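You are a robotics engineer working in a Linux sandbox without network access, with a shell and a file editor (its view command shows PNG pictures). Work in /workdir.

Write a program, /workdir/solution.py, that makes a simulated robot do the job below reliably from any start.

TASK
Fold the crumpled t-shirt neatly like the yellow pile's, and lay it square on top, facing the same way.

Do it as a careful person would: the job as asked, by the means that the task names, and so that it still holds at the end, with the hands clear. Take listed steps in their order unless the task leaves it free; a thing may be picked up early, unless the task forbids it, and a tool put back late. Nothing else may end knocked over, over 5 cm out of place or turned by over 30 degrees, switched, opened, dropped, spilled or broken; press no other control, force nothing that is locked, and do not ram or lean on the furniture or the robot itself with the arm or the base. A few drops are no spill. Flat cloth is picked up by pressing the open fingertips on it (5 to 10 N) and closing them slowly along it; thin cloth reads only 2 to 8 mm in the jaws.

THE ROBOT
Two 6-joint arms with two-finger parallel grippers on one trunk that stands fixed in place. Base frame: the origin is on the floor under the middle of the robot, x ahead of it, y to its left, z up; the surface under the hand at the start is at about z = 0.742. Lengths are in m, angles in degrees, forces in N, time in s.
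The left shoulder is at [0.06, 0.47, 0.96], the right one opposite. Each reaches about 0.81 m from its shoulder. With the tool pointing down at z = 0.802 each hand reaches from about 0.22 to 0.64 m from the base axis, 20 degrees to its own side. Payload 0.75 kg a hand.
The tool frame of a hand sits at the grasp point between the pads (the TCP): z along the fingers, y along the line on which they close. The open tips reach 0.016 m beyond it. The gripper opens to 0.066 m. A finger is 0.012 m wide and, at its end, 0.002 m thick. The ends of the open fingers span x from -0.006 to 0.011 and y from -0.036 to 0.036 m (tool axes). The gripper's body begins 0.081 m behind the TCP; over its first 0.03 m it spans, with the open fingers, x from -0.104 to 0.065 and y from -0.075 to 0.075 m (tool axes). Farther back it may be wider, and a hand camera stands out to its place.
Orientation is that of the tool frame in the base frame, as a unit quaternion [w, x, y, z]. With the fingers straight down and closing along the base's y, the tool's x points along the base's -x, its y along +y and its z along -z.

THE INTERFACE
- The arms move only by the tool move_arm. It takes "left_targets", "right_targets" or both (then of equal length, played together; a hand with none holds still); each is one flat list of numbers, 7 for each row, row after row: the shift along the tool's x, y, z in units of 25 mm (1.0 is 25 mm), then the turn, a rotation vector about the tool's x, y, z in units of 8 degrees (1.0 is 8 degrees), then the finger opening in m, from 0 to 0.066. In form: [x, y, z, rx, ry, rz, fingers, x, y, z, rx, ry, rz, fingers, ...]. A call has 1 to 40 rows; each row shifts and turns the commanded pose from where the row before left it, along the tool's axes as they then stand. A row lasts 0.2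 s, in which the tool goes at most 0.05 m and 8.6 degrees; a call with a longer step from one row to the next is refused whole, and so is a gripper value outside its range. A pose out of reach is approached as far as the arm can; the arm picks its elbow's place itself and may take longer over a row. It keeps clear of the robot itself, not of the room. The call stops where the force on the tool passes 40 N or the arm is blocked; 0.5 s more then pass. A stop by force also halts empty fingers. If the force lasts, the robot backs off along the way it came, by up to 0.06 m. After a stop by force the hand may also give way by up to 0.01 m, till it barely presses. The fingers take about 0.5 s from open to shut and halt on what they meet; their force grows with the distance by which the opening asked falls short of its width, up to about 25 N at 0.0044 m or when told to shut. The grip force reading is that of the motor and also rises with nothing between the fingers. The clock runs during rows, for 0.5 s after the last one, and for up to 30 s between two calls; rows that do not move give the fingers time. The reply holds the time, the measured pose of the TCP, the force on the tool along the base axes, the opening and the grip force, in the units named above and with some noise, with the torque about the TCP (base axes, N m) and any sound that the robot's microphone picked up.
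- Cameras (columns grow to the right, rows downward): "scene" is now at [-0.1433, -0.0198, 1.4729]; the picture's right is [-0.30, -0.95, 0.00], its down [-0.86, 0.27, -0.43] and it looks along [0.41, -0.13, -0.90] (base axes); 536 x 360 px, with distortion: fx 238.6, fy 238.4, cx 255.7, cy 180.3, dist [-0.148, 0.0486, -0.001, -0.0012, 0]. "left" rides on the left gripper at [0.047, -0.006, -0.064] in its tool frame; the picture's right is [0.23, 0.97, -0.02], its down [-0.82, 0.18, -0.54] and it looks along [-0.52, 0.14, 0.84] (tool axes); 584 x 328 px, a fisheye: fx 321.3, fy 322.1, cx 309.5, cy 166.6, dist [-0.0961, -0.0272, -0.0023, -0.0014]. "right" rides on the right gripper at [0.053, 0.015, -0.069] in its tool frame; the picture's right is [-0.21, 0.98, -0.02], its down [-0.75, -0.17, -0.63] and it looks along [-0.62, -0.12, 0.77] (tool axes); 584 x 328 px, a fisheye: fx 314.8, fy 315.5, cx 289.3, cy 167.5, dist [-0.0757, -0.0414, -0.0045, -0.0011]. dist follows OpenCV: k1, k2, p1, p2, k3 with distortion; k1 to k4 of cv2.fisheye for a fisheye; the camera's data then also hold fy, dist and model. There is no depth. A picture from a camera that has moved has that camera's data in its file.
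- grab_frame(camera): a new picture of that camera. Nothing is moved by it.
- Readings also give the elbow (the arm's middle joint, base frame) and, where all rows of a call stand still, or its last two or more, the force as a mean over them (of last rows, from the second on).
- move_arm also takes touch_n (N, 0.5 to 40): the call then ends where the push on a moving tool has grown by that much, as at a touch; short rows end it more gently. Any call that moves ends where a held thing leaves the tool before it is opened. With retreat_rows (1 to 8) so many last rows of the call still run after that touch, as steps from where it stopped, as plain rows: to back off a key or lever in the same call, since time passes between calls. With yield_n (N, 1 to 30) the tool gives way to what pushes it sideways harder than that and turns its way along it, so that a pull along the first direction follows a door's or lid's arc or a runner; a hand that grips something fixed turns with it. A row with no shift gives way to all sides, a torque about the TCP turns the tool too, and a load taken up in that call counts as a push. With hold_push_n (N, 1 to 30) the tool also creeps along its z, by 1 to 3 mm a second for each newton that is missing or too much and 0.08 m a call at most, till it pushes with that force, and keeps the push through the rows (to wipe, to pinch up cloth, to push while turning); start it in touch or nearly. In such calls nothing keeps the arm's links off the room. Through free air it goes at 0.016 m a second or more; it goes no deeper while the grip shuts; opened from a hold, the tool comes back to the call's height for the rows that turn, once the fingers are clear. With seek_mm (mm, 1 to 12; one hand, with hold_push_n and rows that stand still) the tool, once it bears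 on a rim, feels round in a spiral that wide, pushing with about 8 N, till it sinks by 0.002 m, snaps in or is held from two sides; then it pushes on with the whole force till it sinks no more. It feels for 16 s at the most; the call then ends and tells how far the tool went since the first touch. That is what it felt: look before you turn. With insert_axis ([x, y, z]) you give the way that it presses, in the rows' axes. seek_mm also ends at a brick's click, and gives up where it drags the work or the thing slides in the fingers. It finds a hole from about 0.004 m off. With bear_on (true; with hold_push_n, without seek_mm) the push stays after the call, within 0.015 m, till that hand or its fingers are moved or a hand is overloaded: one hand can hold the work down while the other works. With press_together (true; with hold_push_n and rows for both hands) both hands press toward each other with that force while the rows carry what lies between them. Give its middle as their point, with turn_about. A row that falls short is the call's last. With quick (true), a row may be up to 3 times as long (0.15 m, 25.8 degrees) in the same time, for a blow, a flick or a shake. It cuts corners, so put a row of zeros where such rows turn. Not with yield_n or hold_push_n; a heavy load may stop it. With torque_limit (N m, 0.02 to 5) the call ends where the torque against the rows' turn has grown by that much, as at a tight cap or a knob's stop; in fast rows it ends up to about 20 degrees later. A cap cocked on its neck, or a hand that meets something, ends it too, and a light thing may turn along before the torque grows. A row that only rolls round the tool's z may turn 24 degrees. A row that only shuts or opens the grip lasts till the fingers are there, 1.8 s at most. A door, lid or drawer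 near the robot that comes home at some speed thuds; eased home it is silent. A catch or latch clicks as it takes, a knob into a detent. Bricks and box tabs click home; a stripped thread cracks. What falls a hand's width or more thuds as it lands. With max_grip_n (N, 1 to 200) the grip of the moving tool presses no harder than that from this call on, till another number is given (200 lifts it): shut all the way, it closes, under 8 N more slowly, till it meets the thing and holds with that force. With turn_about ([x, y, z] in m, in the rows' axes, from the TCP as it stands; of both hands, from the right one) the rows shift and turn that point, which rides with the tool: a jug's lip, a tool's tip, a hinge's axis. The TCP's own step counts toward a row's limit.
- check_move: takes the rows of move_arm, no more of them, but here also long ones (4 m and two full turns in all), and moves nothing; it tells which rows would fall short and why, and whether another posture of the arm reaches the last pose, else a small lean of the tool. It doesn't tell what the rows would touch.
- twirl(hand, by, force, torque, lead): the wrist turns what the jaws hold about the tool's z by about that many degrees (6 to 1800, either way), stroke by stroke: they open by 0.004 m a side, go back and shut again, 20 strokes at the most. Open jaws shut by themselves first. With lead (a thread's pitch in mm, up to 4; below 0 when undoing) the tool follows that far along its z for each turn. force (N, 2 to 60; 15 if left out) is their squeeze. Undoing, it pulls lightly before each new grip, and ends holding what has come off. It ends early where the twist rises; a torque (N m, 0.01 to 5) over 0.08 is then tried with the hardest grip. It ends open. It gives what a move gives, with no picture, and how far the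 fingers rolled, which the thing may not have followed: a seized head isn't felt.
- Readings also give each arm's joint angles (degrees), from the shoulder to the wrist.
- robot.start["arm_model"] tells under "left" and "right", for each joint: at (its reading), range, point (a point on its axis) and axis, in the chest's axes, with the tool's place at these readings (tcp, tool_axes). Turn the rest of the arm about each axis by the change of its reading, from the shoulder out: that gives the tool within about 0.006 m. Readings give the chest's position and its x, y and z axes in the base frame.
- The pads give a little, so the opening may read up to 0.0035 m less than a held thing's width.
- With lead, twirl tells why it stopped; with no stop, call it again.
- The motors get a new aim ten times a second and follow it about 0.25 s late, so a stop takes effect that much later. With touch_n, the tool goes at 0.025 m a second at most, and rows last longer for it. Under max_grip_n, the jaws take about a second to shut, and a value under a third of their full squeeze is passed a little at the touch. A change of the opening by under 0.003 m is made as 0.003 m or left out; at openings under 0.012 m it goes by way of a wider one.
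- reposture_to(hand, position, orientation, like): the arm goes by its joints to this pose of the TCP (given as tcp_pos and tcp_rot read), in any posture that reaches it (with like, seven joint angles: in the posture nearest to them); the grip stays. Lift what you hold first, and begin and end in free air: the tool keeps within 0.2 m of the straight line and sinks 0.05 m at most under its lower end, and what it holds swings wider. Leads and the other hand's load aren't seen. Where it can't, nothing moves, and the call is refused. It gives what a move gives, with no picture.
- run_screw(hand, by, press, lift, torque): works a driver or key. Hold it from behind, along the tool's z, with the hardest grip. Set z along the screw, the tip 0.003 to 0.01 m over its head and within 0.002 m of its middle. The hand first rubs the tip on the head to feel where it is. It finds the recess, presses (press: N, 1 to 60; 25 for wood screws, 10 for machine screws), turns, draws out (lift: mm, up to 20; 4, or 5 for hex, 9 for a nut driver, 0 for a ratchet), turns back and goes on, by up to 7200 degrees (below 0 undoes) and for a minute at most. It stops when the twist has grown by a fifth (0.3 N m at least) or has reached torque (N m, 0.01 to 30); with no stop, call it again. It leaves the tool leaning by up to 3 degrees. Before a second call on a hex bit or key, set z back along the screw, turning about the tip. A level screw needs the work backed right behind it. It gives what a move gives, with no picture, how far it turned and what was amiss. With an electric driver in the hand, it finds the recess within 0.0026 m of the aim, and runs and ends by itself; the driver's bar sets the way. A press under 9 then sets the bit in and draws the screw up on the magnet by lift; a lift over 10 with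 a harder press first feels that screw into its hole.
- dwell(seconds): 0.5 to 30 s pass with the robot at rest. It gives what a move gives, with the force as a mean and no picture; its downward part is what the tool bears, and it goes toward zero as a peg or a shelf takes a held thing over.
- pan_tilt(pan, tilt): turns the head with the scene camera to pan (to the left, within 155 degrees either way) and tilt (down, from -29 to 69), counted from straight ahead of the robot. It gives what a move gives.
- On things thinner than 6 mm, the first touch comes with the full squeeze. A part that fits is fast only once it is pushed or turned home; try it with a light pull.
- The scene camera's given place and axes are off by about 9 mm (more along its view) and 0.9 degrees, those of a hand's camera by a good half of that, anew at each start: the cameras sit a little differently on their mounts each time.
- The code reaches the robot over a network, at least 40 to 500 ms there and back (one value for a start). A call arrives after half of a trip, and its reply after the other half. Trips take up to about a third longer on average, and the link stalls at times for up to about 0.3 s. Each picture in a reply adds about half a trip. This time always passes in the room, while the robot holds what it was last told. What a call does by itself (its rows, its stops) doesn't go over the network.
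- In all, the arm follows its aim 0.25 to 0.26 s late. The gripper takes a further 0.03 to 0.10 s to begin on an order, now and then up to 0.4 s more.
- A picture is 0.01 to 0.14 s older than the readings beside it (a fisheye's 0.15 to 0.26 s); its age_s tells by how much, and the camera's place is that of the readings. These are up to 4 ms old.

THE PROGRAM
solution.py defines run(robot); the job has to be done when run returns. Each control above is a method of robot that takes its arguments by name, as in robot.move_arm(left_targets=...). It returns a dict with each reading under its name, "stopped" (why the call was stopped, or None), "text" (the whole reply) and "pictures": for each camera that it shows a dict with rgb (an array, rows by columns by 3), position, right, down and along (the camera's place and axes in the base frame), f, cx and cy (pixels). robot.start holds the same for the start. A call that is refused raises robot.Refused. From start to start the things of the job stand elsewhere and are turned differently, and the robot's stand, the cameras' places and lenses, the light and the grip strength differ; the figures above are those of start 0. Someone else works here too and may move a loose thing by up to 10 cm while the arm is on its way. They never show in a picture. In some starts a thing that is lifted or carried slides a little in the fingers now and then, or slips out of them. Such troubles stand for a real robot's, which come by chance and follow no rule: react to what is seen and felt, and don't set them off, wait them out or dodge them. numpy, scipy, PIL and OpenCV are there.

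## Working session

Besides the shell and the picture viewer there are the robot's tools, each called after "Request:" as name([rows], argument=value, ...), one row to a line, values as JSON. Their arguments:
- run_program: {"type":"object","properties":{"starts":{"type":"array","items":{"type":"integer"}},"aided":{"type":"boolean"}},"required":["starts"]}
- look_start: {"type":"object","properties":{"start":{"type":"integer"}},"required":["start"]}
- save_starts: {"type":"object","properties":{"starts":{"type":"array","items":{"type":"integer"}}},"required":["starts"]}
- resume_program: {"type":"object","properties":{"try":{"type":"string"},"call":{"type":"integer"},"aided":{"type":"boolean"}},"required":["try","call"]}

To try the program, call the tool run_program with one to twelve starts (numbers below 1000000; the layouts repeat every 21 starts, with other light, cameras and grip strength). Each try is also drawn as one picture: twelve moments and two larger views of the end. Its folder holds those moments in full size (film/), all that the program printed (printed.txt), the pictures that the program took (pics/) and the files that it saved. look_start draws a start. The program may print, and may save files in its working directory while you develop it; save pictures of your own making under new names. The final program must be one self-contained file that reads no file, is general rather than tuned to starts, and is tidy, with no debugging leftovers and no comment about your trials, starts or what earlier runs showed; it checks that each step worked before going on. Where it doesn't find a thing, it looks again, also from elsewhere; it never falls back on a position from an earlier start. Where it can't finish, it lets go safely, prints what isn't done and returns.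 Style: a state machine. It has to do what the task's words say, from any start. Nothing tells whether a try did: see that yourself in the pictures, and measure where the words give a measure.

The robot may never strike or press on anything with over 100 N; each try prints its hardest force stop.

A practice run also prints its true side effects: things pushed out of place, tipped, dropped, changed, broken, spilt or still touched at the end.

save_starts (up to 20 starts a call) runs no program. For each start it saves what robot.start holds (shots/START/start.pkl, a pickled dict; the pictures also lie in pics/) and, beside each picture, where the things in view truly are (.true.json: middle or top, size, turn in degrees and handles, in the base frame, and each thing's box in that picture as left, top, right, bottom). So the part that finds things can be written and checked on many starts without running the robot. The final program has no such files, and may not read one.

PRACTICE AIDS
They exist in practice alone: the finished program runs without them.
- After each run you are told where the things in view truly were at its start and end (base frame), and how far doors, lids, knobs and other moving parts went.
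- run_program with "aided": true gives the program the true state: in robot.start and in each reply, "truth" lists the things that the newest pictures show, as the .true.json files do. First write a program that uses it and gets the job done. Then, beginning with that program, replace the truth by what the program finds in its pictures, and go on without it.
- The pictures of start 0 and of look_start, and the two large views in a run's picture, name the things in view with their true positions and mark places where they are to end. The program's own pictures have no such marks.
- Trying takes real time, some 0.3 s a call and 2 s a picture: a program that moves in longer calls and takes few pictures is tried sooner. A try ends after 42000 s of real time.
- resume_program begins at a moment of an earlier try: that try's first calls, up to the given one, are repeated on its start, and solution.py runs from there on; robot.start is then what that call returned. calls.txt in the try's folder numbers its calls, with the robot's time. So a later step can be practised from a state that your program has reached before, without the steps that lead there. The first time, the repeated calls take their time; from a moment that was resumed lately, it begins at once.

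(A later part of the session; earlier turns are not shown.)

View /workdir/m1.png

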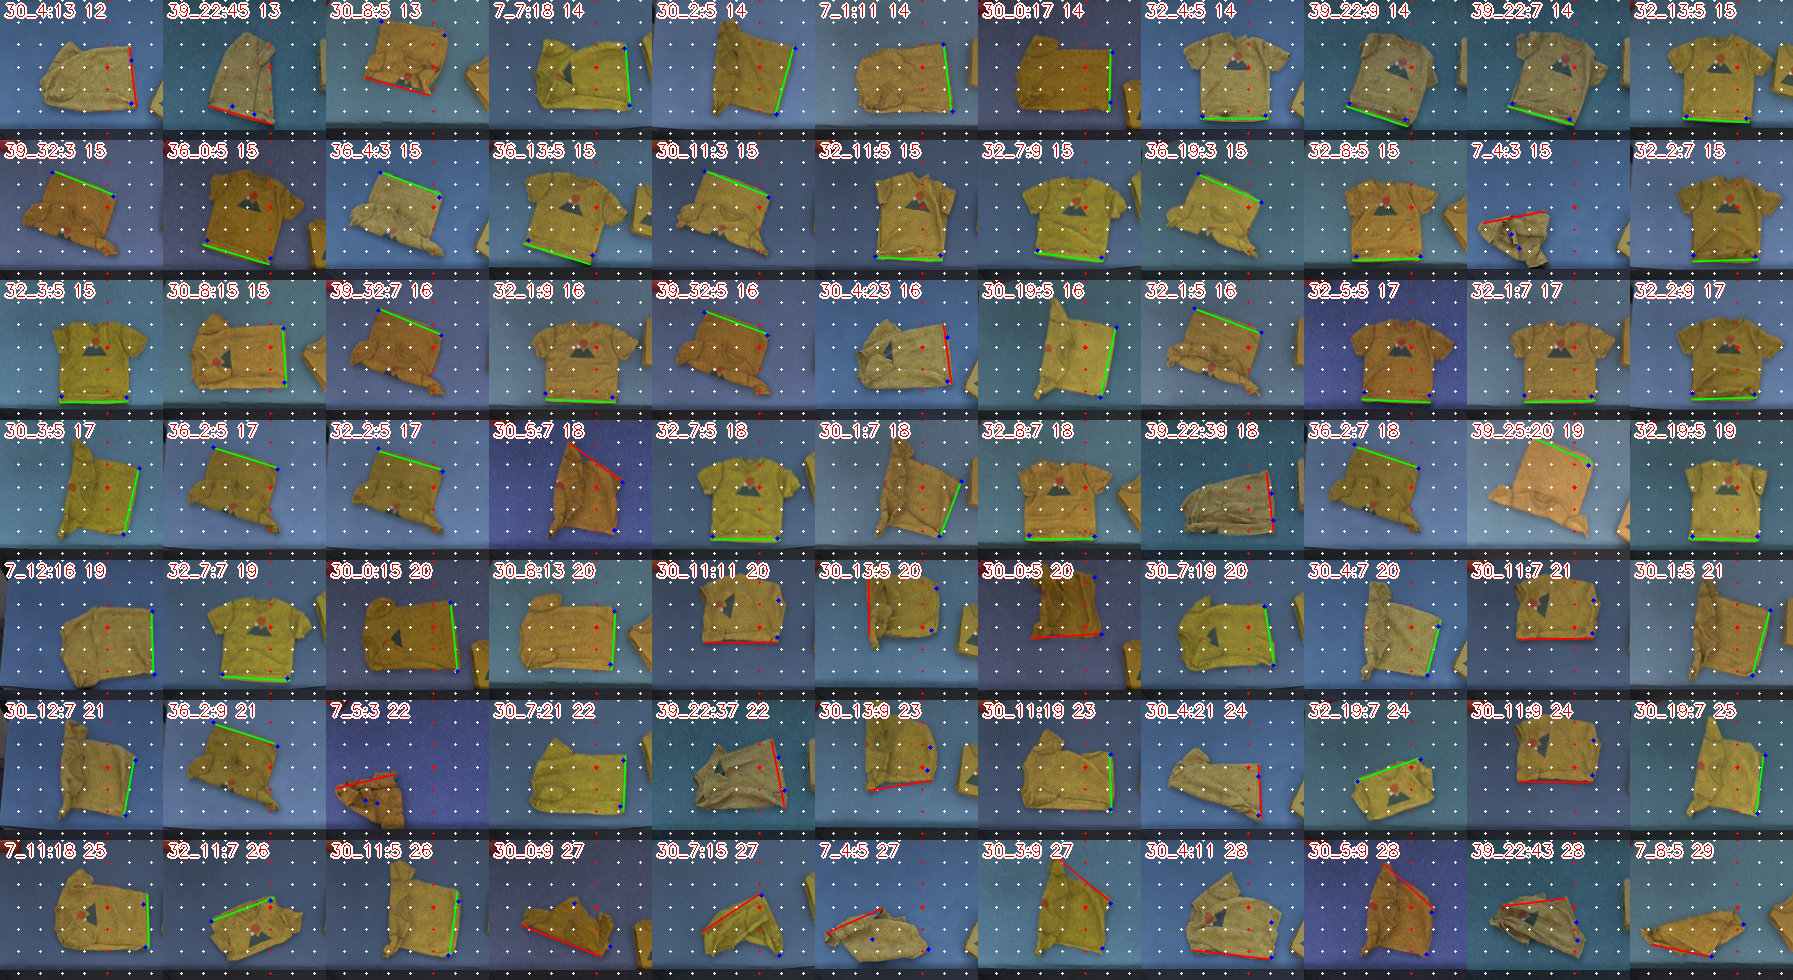

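```bash
cd /workdir && mkdir -p old/v039 && cp src/*.py old/v039/ && wc -l src/*.py && cat src/00_head.py src/10_arms.py
```

```text
   70 src/00_head.py
  181 src/10_arms.py
   72 src/20_camera.py
  364 src/30_cloth.py
   52 src/35_push.py
  230 src/40_bench.py
  343 src/50_job.py
 1312 total
"""Spread out a crumpled t-shirt, fold it and lay it square on the pile of folded ones."""
import collections
import contextlib
import functools
import itertools

import cv2
import numpy as np
from scipy import ndimage
from scipy.optimize import least_squares
from scipy.spatial.transform import Rotation

LEFT, RIGHT = HANDS = ("left", "right")
OTHER = {LEFT: RIGHT, RIGHT: LEFT}
UP = np.array([0.0, 0.0, 1.0])


class Setback(Exception):
    """A step did not work: the job goes on from a fresh look at the table."""


class Lost(Setback):
    """Something is not seen: the job goes on with a look from elsewhere."""


class Failure(Exception):
    """The job can't be finished."""


def unit(v):
    return np.asarray(v, float) / (np.linalg.norm(v) + 1e-12)


def heading(v):
    return float(np.degrees(np.arctan2(v[1], v[0])))


def direction(angle):
    return np.array([np.cos(np.radians(angle)), np.sin(np.radians(angle))])


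def turn2(angle):
    c, s = direction(angle)
    return np.array([[c, -s], [s, c]])


def wrap(angle, period=360.0):
    return (angle + period / 2) % period - period / 2


def at(xy, z):
    return np.array([xy[0], xy[1], z], float)


class Frame:
    """A place on the table with a heading. Its own coordinates are: ahead, to the left."""

    def __init__(self, centre, facing):
        self.centre, self.facing = np.asarray(centre, float), float(facing)

    def place(self, points):
        return self.centre + np.asarray(points) @ turn2(self.facing).T

    def local(self, points):
        return (np.asarray(points) - self.centre) @ turn2(self.facing)

    def within(self, other, distance, angle):
        return np.linalg.norm(self.centre - other.centre) < distance and abs(wrap(self.facing - other.facing)) < angle


# ---------------------------------------------------------------- arms

SHOULDER = {LEFT: np.array([0.06, 0.47, 0.96]), RIGHT: np.array([0.06, -0.47, 0.96])}
UPPER_ARM, FOREARM, WRIST_TO_TCP, TIP = 0.3058, 0.30, 0.20, 0.016
LOWEST_UPPER_ARM = np.radians(11)
TIP_IN_TOOL = np.array([0.002, 0.0, TIP])
STAND_EDGE = 0.245      # the fingertips stay ahead of this x when low, clear of the robot's stand
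MAX_PITCH = 44          # leaning farther, the hand's body would touch the table
FINGER_TAPER = 12       # leaning by this much, a finger's flank stands upright
SHUT, WIDE = 0.0, 0.066


def waypoint(xy, z, yaw, pitch, opening, roll=0.0):
    """A place of the fingertips. Yaw heads square to the closing line; they lean that way by pitch, to its left by roll."""
    return np.array([xy[0], xy[1], z, yaw, pitch, opening, roll], float)


def changed(point, xy=None, z=None, yaw=None, pitch=None, opening=None, roll=None):
    old = (point[:2], *point[2:])
    return waypoint(*(o if n is None else n for o, n in zip(old, (xy, z, yaw, pitch, opening, roll))))


def bearing(hand, xy):
    return heading(np.asarray(xy[:2]) - SHOULDER[hand][:2])


def leaning(toward, angles):
    axis = at(direction(toward - 90), 0)
    return Rotation.from_rotvec(np.multiply.outer(np.radians(angles), axis)).as_matrix()


def tool_axes(yaw, pitch):
    c, s = direction(yaw)
    return leaning(yaw, pitch) @ np.array([[-c, -s, 0], [-s, c, 0], [0, 0, -1]])


def spare_reach(hand, tip, rot):
    wrist = tip - (WRIST_TO_TCP + TIP) * rot[..., 2] - SHOULDER[hand]
    out, up = np.hypot(wrist[..., 0], wrist[..., 1]), wrist[..., 2]
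    rise = np.maximum(np.arctan2(up, out), LOWEST_UPPER_ARM)
    beyond_elbow = np.hypot(out - UPPER_ARM * np.cos(rise), up - UPPER_ARM * np.sin(rise))
    return FOREARM - beyond_elbow - 0.014


def tool_pose(hand, point):
    """TCP place and axes for a waypoint; the hand leans outward as far as its reach calls for."""
    tip, (yaw, pitch, _, roll) = point[:3], point[3:]
    rot = leaning(yaw + 90, roll) @ tool_axes(yaw, pitch)
    if spare_reach(hand, tip, rot) < 0:
        out, angles = bearing(hand, tip), np.arange(0.0, 130.0, 2.0)
        spare = spare_reach(hand, tip, leaning(out, angles) @ rot)
        best = int(spare.argmax()) + 1
        rot = leaning(out, np.interp(0, np.maximum.accumulate(spare[:best]), angles[:best])) @ rot
        tip = tip + at(1.3 * min(spare.max(), 0) * direction(out), 0)
    return tip - rot @ TIP_IN_TOOL, rot


def stance(hand, tip, yaw=None, pitch=0.0):
    """The yaw and pitch nearest to those wished that set both fingertips down at a place, or None."""
    out = bearing(hand, tip)
    wish = out if yaw is None else yaw
    if tip[0] < STAND_EDGE:
        return None
    options = []
    pitches = np.arange(-MAX_PITCH, MAX_PITCH + 1.0, 2.0)
    for y in wish + np.arange(-90.0, 91.0, 5.0):
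        fits = pitches[spare_reach(hand, tip, tool_axes(y, pitches)) >= 0]
        clears_stand = tip[0] - 0.075 * abs(direction(y)[1]) > STAND_EDGE - 0.04
        if len(fits) and clears_stand and abs(y - out) < 160:
            p = fits[np.abs(fits - pitch).argmin()]
            options.append(((y - wish) ** 2 + 3 * (p - pitch) ** 2, y, p))
    return min(options)[1:] if options else None


class Arms:
    """Moves the hands along waypoints given in the base frame."""

    def __init__(self, robot):
        self.robot, self.reading = robot, robot.start
        self.offset = {hand: np.zeros(2) for hand in HANDS}
        self.sent = {hand: self.read_pose(hand) for hand in HANDS}
        self.goal = {}
        for hand in HANDS:
            tip = self.tip(hand)
            self.goal[hand] = waypoint(tip, tip[2], heading(self.sent[hand][1][:, 1]) - 90, 0, min(self.width(hand), WIDE))

    def read_pose(self, hand):
        w, x, y, z = self.reading[hand + "_tcp_rot"]
        return np.array(self.reading[hand + "_tcp_pos"]), Rotation.from_quat([x, y, z, w]).as_matrix()

    def tip(self, hand):
        pos, rot = self.read_pose(hand)
        return pos + rot @ TIP_IN_TOOL + at(self.offset[hand], 0)

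    def width(self, hand):
        return self.reading[hand + "_gripper_width"]

    def force(self, hand):
        return np.array(self.reading[hand + "_ft_force"])

    def holds(self, hand):
        return self.goal[hand][5] == SHUT and 0.0007 < self.width(hand) < 0.03

    def move(self, paths, speed=0.22, smooth=False, **options):
        """Plays the hands' paths together. Returns whether they were followed to the end."""
        spin = 22.0 if options.get("quick") else 7.5
        paths = {hand: np.array([self.goal[hand], *path]) for hand, path in paths.items()}
        count = len(next(iter(paths.values())))
        pieces = [slice(0, count)] if smooth else [slice(i, i + 2) for i in range(count - 1)]
        steps = []
        for piece in pieces:
            steps += self.sampled({hand: path[piece] for hand, path in paths.items()}, 0.2 * speed, spin)
        return self.play(steps, **options)

    @staticmethod
    def sampled(paths, stride, spin):
        """One waypoint a row for each hand, evenly paced."""
        def along(path, t):
            i = min(int(t), len(path) - 2)
            return changed(path[i] + (t - i) * (path[i + 1] - path[i]), opening=path[i + 1][5])

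        last = len(next(iter(paths.values()))) - 1
        fine = np.linspace(0, last, max(4 * last, 24) + 1)
        cost = np.full(len(fine) - 1, 1e-6)
        for hand, path in paths.items():
            places, axes = zip(*(tool_pose(hand, along(path, t)) for t in fine))
            rots = Rotation.from_matrix(np.array(axes))
            cost = np.maximum(cost, np.linalg.norm(np.diff(places, axis=0), axis=1) / stride)
            cost = np.maximum(cost, np.degrees((rots[:-1].inv() * rots[1:]).magnitude()) / spin)
        total = np.r_[0, np.cumsum(cost)]
        times = np.interp(np.linspace(0, total[-1], int(np.ceil(total[-1])) + 1)[1:], total, fine)
        return [{hand: along(path, t) for hand, path in paths.items()} for t in times]

    def play(self, steps, **options):
        """Sends one row for each step, or more where a step is too long for one."""
        scale = 3 if options.get("quick") else 1
        hands = list(steps[0])
        rows = {hand: [] for hand in hands}
        for step in steps:
            moves = {}
            for hand in hands:
                pos, rot = tool_pose(hand, step[hand])
                moves[hand] = (pos - at(self.offset[hand], 0) - self.sent[hand][0],
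                               Rotation.from_matrix(self.sent[hand][1].T @ rot).as_rotvec(degrees=True))
            parts = int(max(max(np.linalg.norm(s) / 0.049, np.linalg.norm(t) / 8.4) for s, t in moves.values()) / scale) + 1
            for hand, (shift, turn) in moves.items():
                for _ in range(parts):
                    pos, rot = self.sent[hand]
                    rows[hand].append([*(rot.T @ shift / parts / 0.025), *(turn / parts / 8), step[hand][5]])
                    self.sent[hand] = pos + shift / parts, rot @ Rotation.from_rotvec(turn / parts, degrees=True).as_matrix()
                self.goal[hand] = step[hand]
        for first in range(0, len(rows[hands[0]]), 40):
            targets = {hand + "_targets": np.ravel(rows[hand][first:first + 40]).tolist() for hand in hands}
            self.send(hands, self.robot.move_arm, **targets, **options)
            if self.reading["stopped"] or any(f"{hand} hand out of reach" in self.reading["text"] for hand in hands):
                self.resume_from_readings(hands)
                return False
        return True

    def reposture(self, hand, point):
        """Takes a hand to a waypoint by its joints, into a posture like the one it started in."""
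        pos, rot = tool_pose(hand, point)
        self.send([hand], self.robot.reposture_to, hand=hand, position=pos.tolist(),
                  orientation=np.roll(Rotation.from_matrix(rot).as_quat(), 1).tolist(),
                  like=[float(angle) for angle in self.robot.start[hand + "_joint angles"]])
        self.goal[hand], self.sent[hand] = point, (pos, rot)

    def send(self, hands, control, **arguments):
        try:
            self.reading = control(**arguments)
        except self.robot.Refused as refusal:
            self.resume_from_readings(hands)
            raise Setback(f"a move was refused ({refusal})") from None

    def resume_from_readings(self, hands):
        for hand in hands:
            self.sent[hand] = self.read_pose(hand)
            tip = self.tip(hand)
            self.goal[hand] = changed(self.goal[hand], xy=tip, z=tip[2])
```

```bash
cd /workdir && cat src/20_camera.py src/30_cloth.py
```

```text
# ---------------------------------------------------------------- camera

def project(cam, points):
    """Pixels of base-frame points in the scene camera."""
    q = (np.asarray(points, float) - cam["position"]) @ np.array([cam["right"], cam["down"], cam["along"]]).T
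    k1, k2, p1, p2, k3 = cam["dist"]
    a, b = q[..., 0] / q[..., 2], q[..., 1] / q[..., 2]
    r2 = a * a + b * b
    s = 1 + r2 * (k1 + r2 * (k2 + r2 * k3))
    x = a * s + 2 * p1 * a * b + p2 * (r2 + 2 * a * a)
    y = b * s + p1 * (r2 + 2 * b * b) + 2 * p2 * a * b
    return np.stack([cam["f"] * x + cam["cx"], cam["fy"] * y + cam["cy"]], -1)


def nudged(cam, turn, shift):
    rot = Rotation.from_rotvec(turn).as_matrix()
    return {**cam, "position": cam["position"] + shift, **{k: rot @ cam[k] for k in ("right", "down", "along")}}


def find_fingers(cam, empty_rgb, pos, rot, width):
    """How many pixels the open fingertips lie from where the readings put them, or None."""
    zoom, half, search = 4, 60, 24
    corner = np.round(project(cam, pos)).astype(int) - half
    centre = tuple(float(v) for v in corner + half - 0.5)
    now, before = (cv2.getRectSubPix(np.ascontiguousarray(rgb), (2 * half, 2 * half), centre).astype(np.float32)
                   for rgb in (cam["rgb"], empty_rgb))
    darker = now.sum(2) < 0.7 * before.sum(2)
    if darker.sum() < 100:
        return None
    span = before - 0.9 * np.median(now[darker], 0)
    cover = np.clip((((before - now) * span).sum(2) / ((span * span).sum(2) + 50) - 0.15) / 0.75, 0, 1)
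    cover = cv2.resize(cover.astype(np.float32), None, fx=zoom, fy=zoom)

    def draw(canvas, points):
        uv = (project(cam, pos + points @ rot.T) - corner + 0.5) * zoom - 0.5
        cv2.fillConvexPoly(canvas, cv2.convexHull(np.round(uv * 16).astype(np.int32)), 1, cv2.LINE_8, 4)

    def section(xs, thickness, z, side):
        return np.array([[x, side * (width / 2 + t), z] for x in xs for t in (0, thickness)])

    shape, weight = np.zeros((2,) + cover.shape, np.uint8)
    for side in (1, -1):
        tip, root = section((0.0, 0.005), 0.002, TIP, side), section((-0.014, 0.014), 0.02, -0.03, side)
        draw(shape, np.vstack([tip, root, root - 0.05 * UP]))
        draw(weight, np.vstack([tip, 0.4 * tip + 0.6 * root]))
    weight = cv2.dilate(weight, disc(14))
    x, y, w, h = cv2.boundingRect(weight)
    shape = cv2.GaussianBlur(shape.astype(np.float32), (0, 0), 0.6 * zoom)[y:y + h, x:x + w]
    weight = weight[y:y + h, x:x + w].astype(np.float32)
    x0, y0 = max(x - search * zoom, 0), max(y - search * zoom, 0)
    window = cover[y0:y + h + search * zoom, x0:x + w + search * zoom]
    misfit, _, best, _ = cv2.minMaxLoc(cv2.matchTemplate(window, shape, cv2.TM_SQDIFF, mask=weight))
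    return (np.array(best) + [x0 - x, y0 - y]) / zoom if misfit / weight.sum() < 0.11 else None


def fit_camera(cam, sightings):
    """The camera's true pose and each arm's offset, from sightings (hand, fingertips as read, pixel)."""
    def model(x):
        return nudged(cam, x[:3] * np.radians(0.9), x[3:6] * 0.009), {LEFT: x[6:8] * 0.005, RIGHT: x[8:] * 0.005}

    def misses(x):
        true_cam, offset = model(x)
        return np.array([project(true_cam, tip + at(offset[hand], 0)) - uv for hand, tip, uv in sightings])

    x = least_squares(lambda x: np.r_[misses(x).ravel() / 0.5, x], np.zeros(10), loss="soft_l1", f_scale=2).x
    return *model(x), float(np.median(np.linalg.norm(misses(x), axis=1)))


def disc(radius):
    return cv2.getStructuringElement(cv2.MORPH_ELLIPSE, (2 * radius + 1, 2 * radius + 1))


# ---------------------------------------------------------------- the table from above

CELL = 0.0025
GRID = np.stack(np.meshgrid(np.arange(0.12, 1.0, CELL), np.arange(-0.82, 0.72, CELL), indexing="ij"), -1)


def cells_to_xy(cells):
    """Base-frame places of OpenCV (column, row) points of a top view."""
    return GRID[0, 0] + np.reshape(cells, (-1, 2))[:, ::-1] * CELL


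def filled(polygon):
    cells = np.round((np.asarray(polygon) - GRID[0, 0])[:, ::-1] / CELL).astype(np.int32)
    return cv2.fillPoly(np.zeros(GRID.shape[:2], np.uint8), [cells], 1) > 0


def grown(mask, cells):
    change = cv2.dilate if cells > 0 else cv2.erode
    return change(mask.astype(np.uint8), disc(abs(cells))) > 0


def blobs(mask, least_area):
    """Connected parts, the largest first."""
    labels, count = ndimage.label(mask)
    sizes = np.bincount(labels.ravel(), minlength=count + 1)[1:] * CELL ** 2
    return [labels == i + 1 for i in np.argsort(-sizes) if sizes[i] >= least_area]


def outline_of(mask):
    contours, _ = cv2.findContours(mask.astype(np.uint8), cv2.RETR_EXTERNAL, cv2.CHAIN_APPROX_NONE)
    return cells_to_xy(max(contours, key=len))


def hull_of(points):
    return cv2.convexHull(np.asarray(points, np.float32))[:, 0].astype(float)


def area_of(mask):
    return mask.sum() * CELL ** 2


class TopView:
    """A scene picture redrawn on a level plane, sorted by colour."""

    def __init__(self, cam, z):
        self.cam, self.z = cam, z
        uv = project(cam, np.dstack([GRID, np.full(GRID.shape[:2], z)])).astype(np.float32)
        self.rgb = cv2.GaussianBlur(cv2.remap(cam["rgb"].astype(np.float32), uv[..., 0], uv[..., 1], cv2.INTER_LINEAR), (0, 0), 0.7)
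        r, g, b = np.moveaxis(self.rgb / (self.rgb.sum(2, keepdims=True) + 15), 2, 0)
        mats = blobs(grown(grown((b - r > 0.06) & (self.rgb[..., 2] > 0.7 * np.percentile(self.rgb[..., 2], 60)), -2), 2), 0.03)
        if not mats:
            raise Lost("the table is not in view")
        mat = np.any(mats, axis=0)
        self.table = filled(hull_of(GRID[mat]))
        warm = (r - b > 0.09) & (g - b > 0.055) & grown(self.table, 4)
        if not warm.any():
            raise Lost("no shirt is in view")
        self.red = (r > 1.35 * np.median(r[warm] / g[warm]) * g) & (r - b > 0.09)
        self.yellow = warm & ~self.red
        dim = self.rgb[..., 0] < 0.72 * np.median(self.rgb[warm][:, 0])
        self.dark = dim & ~warm & ~self.red & (b - g < np.median((b - g)[mat]) - 0.035)

    def cloth(self, leave_out=None):
        """Pieces of yellow cloth with their prints, the largest first."""
        yellow = self.yellow if leave_out is None else self.yellow & ~leave_out
        pieces = []
        for blob in blobs(grown(grown(yellow, -2), 2), 0.006):
            inside = filled(hull_of(outline_of(blob)))
            printed = grown(grown((self.red | self.dark) & inside, -2), 3) & inside
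            piece = ndimage.binary_fill_holes(blob | printed | (yellow & grown(blob, 2)))
            pieces.append(blobs(piece, 0)[0])
        return pieces

    def prints(self, cloth):
        """The chest prints on some cloth, each as a frame at its sun, facing the collar, and the mask of its hills."""
        found = []
        for blob in blobs(self.red & cloth, 0.0003):
            sun = np.array(cv2.minEnclosingCircle(GRID[blob].astype(np.float32))[0])
            hills = blobs(self.dark & grown(cloth, -3) & (np.linalg.norm(GRID - sun, axis=2) < 0.1), 0.0012)
            if hills:
                found.append((Frame(sun, heading(sun - GRID[hills[0]].mean(0))), hills[0]))
        return found

    def seen_at(self, points, z):
        """Where points of height z appear in this view."""
        eye = self.cam["position"]
        return eye[:2] + (np.asarray(points) - eye[:2]) * (eye[2] - self.z) / (eye[2] - z)


# ---------------------------------------------------------------- the pile

# A folded shirt's top in its own frame (toward the collar, to its left), up to scale.
FOLDED_SIZE = np.array([0.231, 0.191])
FOLDED_HALF = [(0.087, 0.0), (0.101, 0.052), (0.091, 0.064), (0.083, 0.089), (-0.105, 0.089), (-0.115, 0.075)]
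FOLDED_OUTLINE = np.array(FOLDED_HALF + [(u, -v) for u, v in FOLDED_HALF[:0:-1]])
PRINT_SUN = np.array([-0.009, 0.0])
PRINT_HILLS = np.array([(-0.074, 0.056), (-0.029, 0.028), (-0.029, 0.014), (-0.048, -0.003), (-0.027, -0.02), (-0.074, -0.059)])


def resampled(polygon, spacing):
    closed = np.vstack([polygon, polygon[:1]])
    return np.vstack([np.linspace(a, b, int(np.linalg.norm(b - a) / spacing) + 1, endpoint=False)
                      for a, b in zip(closed, closed[1:])])


def depth_map(mask):
    """A function that tells how far inside the mask points lie (negative: outside)."""
    inner, outer = (cv2.distanceTransform(m.astype(np.uint8), cv2.DIST_L2, 5) for m in (mask, ~mask))
    depth = np.where(mask, inner - 0.5, 0.5 - outer).astype(float) * CELL
    return lambda points: ndimage.map_coordinates(depth, ((np.atleast_2d(points) - GRID[0, 0]) / CELL).T, order=1, mode="nearest")


class Box(Frame):
    """A rectangle on the table; its size is length, width."""

    def __init__(self, centre, facing, size):
        super().__init__(centre, facing)
        self.size = np.asarray(size, float)
        self.corners = self.place(self.size / 2 * [(1, 1), (-1, 1), (-1, -1), (1, -1)])

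    def gap(self, points):
        """How far points lie outside this rectangle."""
        return (np.abs(self.local(points)) - self.size / 2).max(-1)

    def cover(self, view, low, high):
        """The part of a view taken up by this rectangle between two heights."""
        return filled(hull_of(np.vstack([view.seen_at(self.corners, low), view.seen_at(self.corners, high)])))


def find_piles(view):
    """The folded shirts whose print and outline show in a view of their tops' plane, the clearest first."""
    pieces = view.cloth()
    if not pieces:
        return []
    cloth = np.any(pieces, axis=0)
    in_cloth = depth_map(cloth)
    rim, ridge = resampled(FOLDED_OUTLINE, 0.01), resampled(PRINT_HILLS, 0.008)
    outward = np.array([unit(v) for v in np.roll(rim, -1, 0) - np.roll(rim, 1, 0)]) @ turn2(-90).T
    found = []
    for sun, hills in view.prints(cloth):
        in_hills = depth_map(hills)
        skyline = outward @ turn2(sun.facing).T @ unit(sun.centre - view.cam["position"][:2]) > 0.15

        def misses(x):
            top, scale = Frame(x[:2], np.degrees(x[2])), x[3]
            depth = in_cloth(top.place(scale * rim))
            return np.r_[np.where(skyline, depth, np.minimum(depth, 0)), in_hills(top.place(scale * ridge)),
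                         4 * (top.place(scale * PRINT_SUN) - sun.centre)]

        fit = least_squares(misses, [*sun.centre, np.radians(sun.facing), 1.0], loss="cauchy", f_scale=0.003, x_scale=[1, 1, 10, 10])
        misfit = np.minimum(np.abs(fit.fun), 0.01).mean()
        if misfit < 0.003 and 0.85 < fit.x[3] < 1.15:
            found.append((misfit, Box(fit.x[:2], np.degrees(fit.x[2]), fit.x[3] * FOLDED_SIZE)))
    return [pile for _, pile in sorted(found, key=lambda f: f[0])]


# ---------------------------------------------------------------- the loose shirt

# A flat t-shirt in its own frame (from the hem to the collar, to its side), up to scale and shear.
SHIRT_LENGTH = 0.41
HEM, ARMPIT, CUFF, SHOULDER_SEAM = (0.0, 0.145), (0.215, 0.145), (0.255, 0.225), (0.365, 0.135)
SHIRT_HALF = [HEM, ARMPIT, (0.205, 0.18), CUFF, (0.32, 0.18), SHOULDER_SEAM, (0.395, 0.065), (SHIRT_LENGTH, 0.052)]
SHIRT_OUTLINE = resampled(np.array(SHIRT_HALF + [(0.398, 0.0)] + [(u, -v) for u, v in SHIRT_HALF[::-1]]), 0.025)
SHIRT_MIDDLE, SHIRT_SUN, SHIRT_AREA = np.array([0.205, 0.0]), np.array([0.299, 0.0]), 0.128
RAYS = np.array([direction(a) for a in np.arange(0, 360, 4)])


def radii(starts, ends):
    """How far each ray from the origin goes until it has crossed the last of these segments."""
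    edge = ends - starts
    cross = np.outer(RAYS[:, 0], edge[:, 1]) - np.outer(RAYS[:, 1], edge[:, 0]) + 1e-12
    reach = (starts[:, 0] * edge[:, 1] - starts[:, 1] * edge[:, 0]) / cross
    share = (np.outer(RAYS[:, 1], starts[:, 0]) - np.outer(RAYS[:, 0], starts[:, 1])) / cross
    return np.where((share >= -1e-6) & (share <= 1 + 1e-6), reach, 0).max(1)


def past_crease(points, crease):
    return (np.asarray(points) - SHIRT_MIDDLE) @ direction(np.degrees(crease[0])) - crease[1]


def creased(points, crease):
    """Shirt points about its middle, with all that lies past a crease (angle, distance) turned over."""
    over = np.maximum(past_crease(points, crease), 0)
    return np.asarray(points) - SHIRT_MIDDLE - 2 * np.multiply.outer(over, direction(np.degrees(crease[0])))


def creased_edges(crease):
    """The segments that bound a shirt with one crease."""
    past = past_crease(SHIRT_OUTLINE, crease)
    cuts = np.flatnonzero(past * np.roll(past, -1) < 0)
    share = (past[cuts] / (past[cuts] - np.roll(past, -1)[cuts]))[:, None]
    on_crease = SHIRT_OUTLINE[cuts] * (1 - share) + np.roll(SHIRT_OUTLINE, -1, 0)[cuts] * share
    loop, chord = creased(np.insert(SHIRT_OUTLINE, cuts + 1, on_crease, axis=0), crease), on_crease - SHIRT_MIDDLE
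    return np.vstack([loop, chord]), np.vstack([np.roll(loop, -1, 0), np.roll(chord, -1, 0)])


def profile_centre(starts, ends):
    centre = starts.mean(0)
    for _ in range(3):
        r = radii(starts - centre, ends - centre)
        centre = centre + 2 / 3 * (r ** 3) @ RAYS / (r ** 2).sum()
    return centre


@functools.cache
def crease_library():
    creases = [(0.0, 1.0)] + [(a, d) for a in np.radians(np.arange(0, 360, 10)) for d in np.arange(0.008, 0.21, 0.016)]
    library = []
    for crease in creases:
        starts, ends = creased_edges(crease)
        centre = profile_centre(starts, ends)
        library.append((crease, centre, radii(starts - centre, ends - centre)))
    return library


class Lie:
    """One reading of how the shirt lies: its place, turn, stretch and shear, and one crease."""

    def __init__(self, x):
        self.x, self.crease, self.cost = x, x[6:8], 0.0
        self.axes = turn2(np.degrees(x[2])) @ np.array([[1 + x[3], x[5]], [x[5], 1 + x[4]]])

    def place(self, points):
        return self.x[:2] + creased(points, self.crease) @ self.axes.T

    def clearance(self, point):
        """How far a point of the shirt lies from the layer across the crease (negative: overlapped)."""
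        twin = np.asarray(point) - 2 * past_crease(point, self.crease) * direction(np.degrees(self.crease[0]))
        return -cv2.pointPolygonTest(SHIRT_OUTLINE.astype(np.float32), tuple(float(v) for v in twin), True)


def read_lies(outline, sun):
    """Readings of the shirt's outline (and of its print's sun, if seen), the best first."""
    rim, library = outline[::3], crease_library()
    centre = profile_centre(rim, np.roll(rim, -1, 0))
    seen = radii(rim - centre, np.roll(rim, -1, 0) - centre)
    profiles = np.array([profile for _, _, profile in library])
    suns = np.array([creased(SHIRT_SUN, crease) - middle for crease, middle, _ in library])
    shrink = np.clip(seen.mean() / profiles.mean(1), 0.92, 1.02)[:, None]
    step = 360 / len(RAYS)
    rough = np.array([np.abs(np.roll(seen, -k) - shrink * profiles).mean(1) for k in range(len(RAYS))])
    if sun is not None:
        rough += 0.08 * np.array([np.linalg.norm(centre + suns @ turn2(k * step).T - sun, axis=1) for k in range(len(RAYS))])

    def misses(x):
        lie = Lie(x)
        starts, ends = (x[:2] - centre + p @ lie.axes.T for p in creased_edges(lie.crease))
        print_miss = np.zeros(2) if sun is None else (lie.place(SHIRT_SUN) - sun) / 0.008
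        return np.r_[(radii(starts, ends) - seen) / 0.006, np.tile(print_miss, 3), np.tile((x[3:6] + [0.01, 0.02, 0]) / 0.045, 4)]

    def guess(turn, entry):
        crease, middle, _ = library[entry]
        return Lie(np.array([*(centre - turn2(turn * step) @ middle), np.radians(turn * step), -0.02, -0.02, 0, *crease]))

    marks = np.array([HEM, CUFF, np.multiply(HEM, [1, -1]), np.multiply(CUFF, [1, -1])])
    guesses = [guess(int(rough[:, 0].argmin()), 0)]
    for index in np.argsort(rough, axis=None)[:600]:
        new = guess(*np.unravel_index(index, rough.shape))
        if len(guesses) < 14 and all(np.abs(new.place(marks) - old.place(marks)).max() > 0.07 for old in guesses):
            guesses.append(new)
    lies = []
    for first in guesses:
        fit = least_squares(misses, first.x, loss="soft_l1", x_scale=[1, 1, 5, 5, 5, 5, 8, 1], max_nfev=20, ftol=1e-3)
        lies.append(Lie(fit.x))
        lies[-1].cost = fit.cost
    return sorted(lies, key=lambda lie: lie.cost)


# Places to pinch along one side of the shirt; None where that part doesn't lie free.
Side = collections.namedtuple("Side", "shoulder hem")


class Shirt:
    """The loose shirt as a top view shows it."""

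    def __init__(self, view, mask):
        self.view, self.mask = view, mask
        self.outline, self.area, self.depth = outline_of(mask), area_of(mask), depth_map(mask)
        self.sun = next((sun for sun, _ in view.prints(mask)), None)

    def just_inside(self, point, inset=0.018):
        cloth = GRID[self.mask]
        return point + inset * unit(cloth[np.linalg.norm(cloth - point, axis=1) < 0.05].mean(0) - point)

    def far_end(self, origin):
        return self.just_inside(self.outline[np.linalg.norm(self.outline - origin, axis=1).argmax()])

    def corners(self):
        """Places just inside the outline's corners, the sharpest first."""
        share = cv2.filter2D(self.mask.astype(np.float32), -1, disc(12) / disc(12).sum())
        bluntness = share[tuple(np.round((self.outline - GRID[0, 0]) / CELL).astype(int).T)]
        tips = []
        for point in self.outline[np.argsort(bluntness)]:
            if len(tips) < 5 and all(np.linalg.norm(point - tip) > 0.07 for tip in tips):
                tips.append(point)
        return [self.just_inside(tip) for tip in tips]

    def side_corners(self):
        """The two of the sharpest corners that lie farthest to either side, the left one first."""
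        pairs = itertools.combinations(self.corners()[:3], 2)
        pair = max(pairs, key=lambda p: 2 * abs(p[0][1] - p[1][1]) + np.linalg.norm(p[0] - p[1]))
        return sorted(pair, key=lambda corner: -corner[1])

    def sides(self):
        """Both sides, if the outline can be read. Laying the shirt out from the first one brings its print up."""
        if self.area < 0.48 * SHIRT_AREA:
            return []
        lie, flat = read_lies(self.outline, self.sun and self.sun.centre)[0], self.area > 0.86 * SHIRT_AREA
        if lie.cost > (220 if flat else 140):
            return []
        inner = outline_of(grown(self.mask, -6))

        def free(point, clearance):
            return lie.clearance(point) > clearance and abs(self.depth(lie.place(point))[0]) < 0.035

        def nearest(point):
            return inner[np.linalg.norm(inner - lie.place(point), axis=1).argmin()]

        def tip(point, inward):
            near = self.outline[np.linalg.norm(self.outline - lie.place(point), axis=1) < 0.07]
            return self.just_inside(near[(near @ (lie.place(point) - lie.place(point + 0.004 * inward))).argmax()], 0.027)

        return [Side(nearest(SHOULDER_SEAM * s) if free(SHOULDER_SEAM * s, -0.03 if flat else 0.02) else None,
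                     tip(HEM * s, [1, -1] * s) if free(HEM * s, -0.035) else None)
                for s in np.array([[1, 1], [1, -1]])[::1 if self.sun else -1]]

    def waist(self, below_collar):
        """The left and right ends of the crease that halves the shirt, if it lies flat with its print up."""
        if self.sun is None or self.area < 0.85 * SHIRT_AREA:
            return None
        hems = np.array([self.outline[(self.sun.local(self.outline) @ [-1, side]).argmax()] for side in (1, -1)])
        body = Frame(hems.mean(0), heading(hems[0] - hems[1]) - 90)
        u, v = body.local(GRID[self.mask]).T
        below_sleeves = v[np.abs(u - 0.36 * u.max()) < CELL]
        left, right = below_sleeves.max(), below_sleeves.min()
        if abs(u.max() - SHIRT_LENGTH) > 0.055 or left - right < 1.85 * HEM[1] or abs(body.local(self.sun.centre)[1]) > 0.035:
            return None
        return body.place([(u.max() - below_collar, left - 0.018), (u.max() - below_collar, right + 0.018)])

    def halved(self, width):
        """The middle panel of a given width, if the shirt lies folded in half with its print up."""
        if self.sun is None or not 0.42 < self.area / SHIRT_AREA < 0.72:
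            return None
        u, v = self.sun.local(self.outline).T
        waist = (u < -0.07) & (np.abs(v) < 0.11)
        if waist.sum() < 30:
            return None
        body = Frame(self.sun.centre, self.sun.facing - np.degrees(np.arctan(np.polyfit(v[waist], u[waist], 1)[0])))
        u, v = body.local(self.outline).T
        low, high = np.median(u[waist]), u[np.abs(v) < width / 2].max()
        if min(v.max(), -v.min()) < 0.9 * HEM[1] or abs(high - low - 0.54 * SHIRT_LENGTH) > 0.03:
            return None
        return Box(body.place([(low + high) / 2, 0]), body.facing, (high - low, width))

    def mark(self):
        """A frame that rides with a folded shirt, at its print's sun and square to its edges; None if that doesn't show."""
        if self.sun is None:
            return None
        rim = resampled(hull_of(self.outline), 0.004)
        chords = (np.roll(rim, -8, 0) - rim) @ [1, 1j]
        square = np.degrees(np.angle((chords ** 4 / np.abs(chords) ** 2).sum())) / 4
        return Frame(self.sun.centre, self.sun.facing + wrap(square - self.sun.facing, 90))
```

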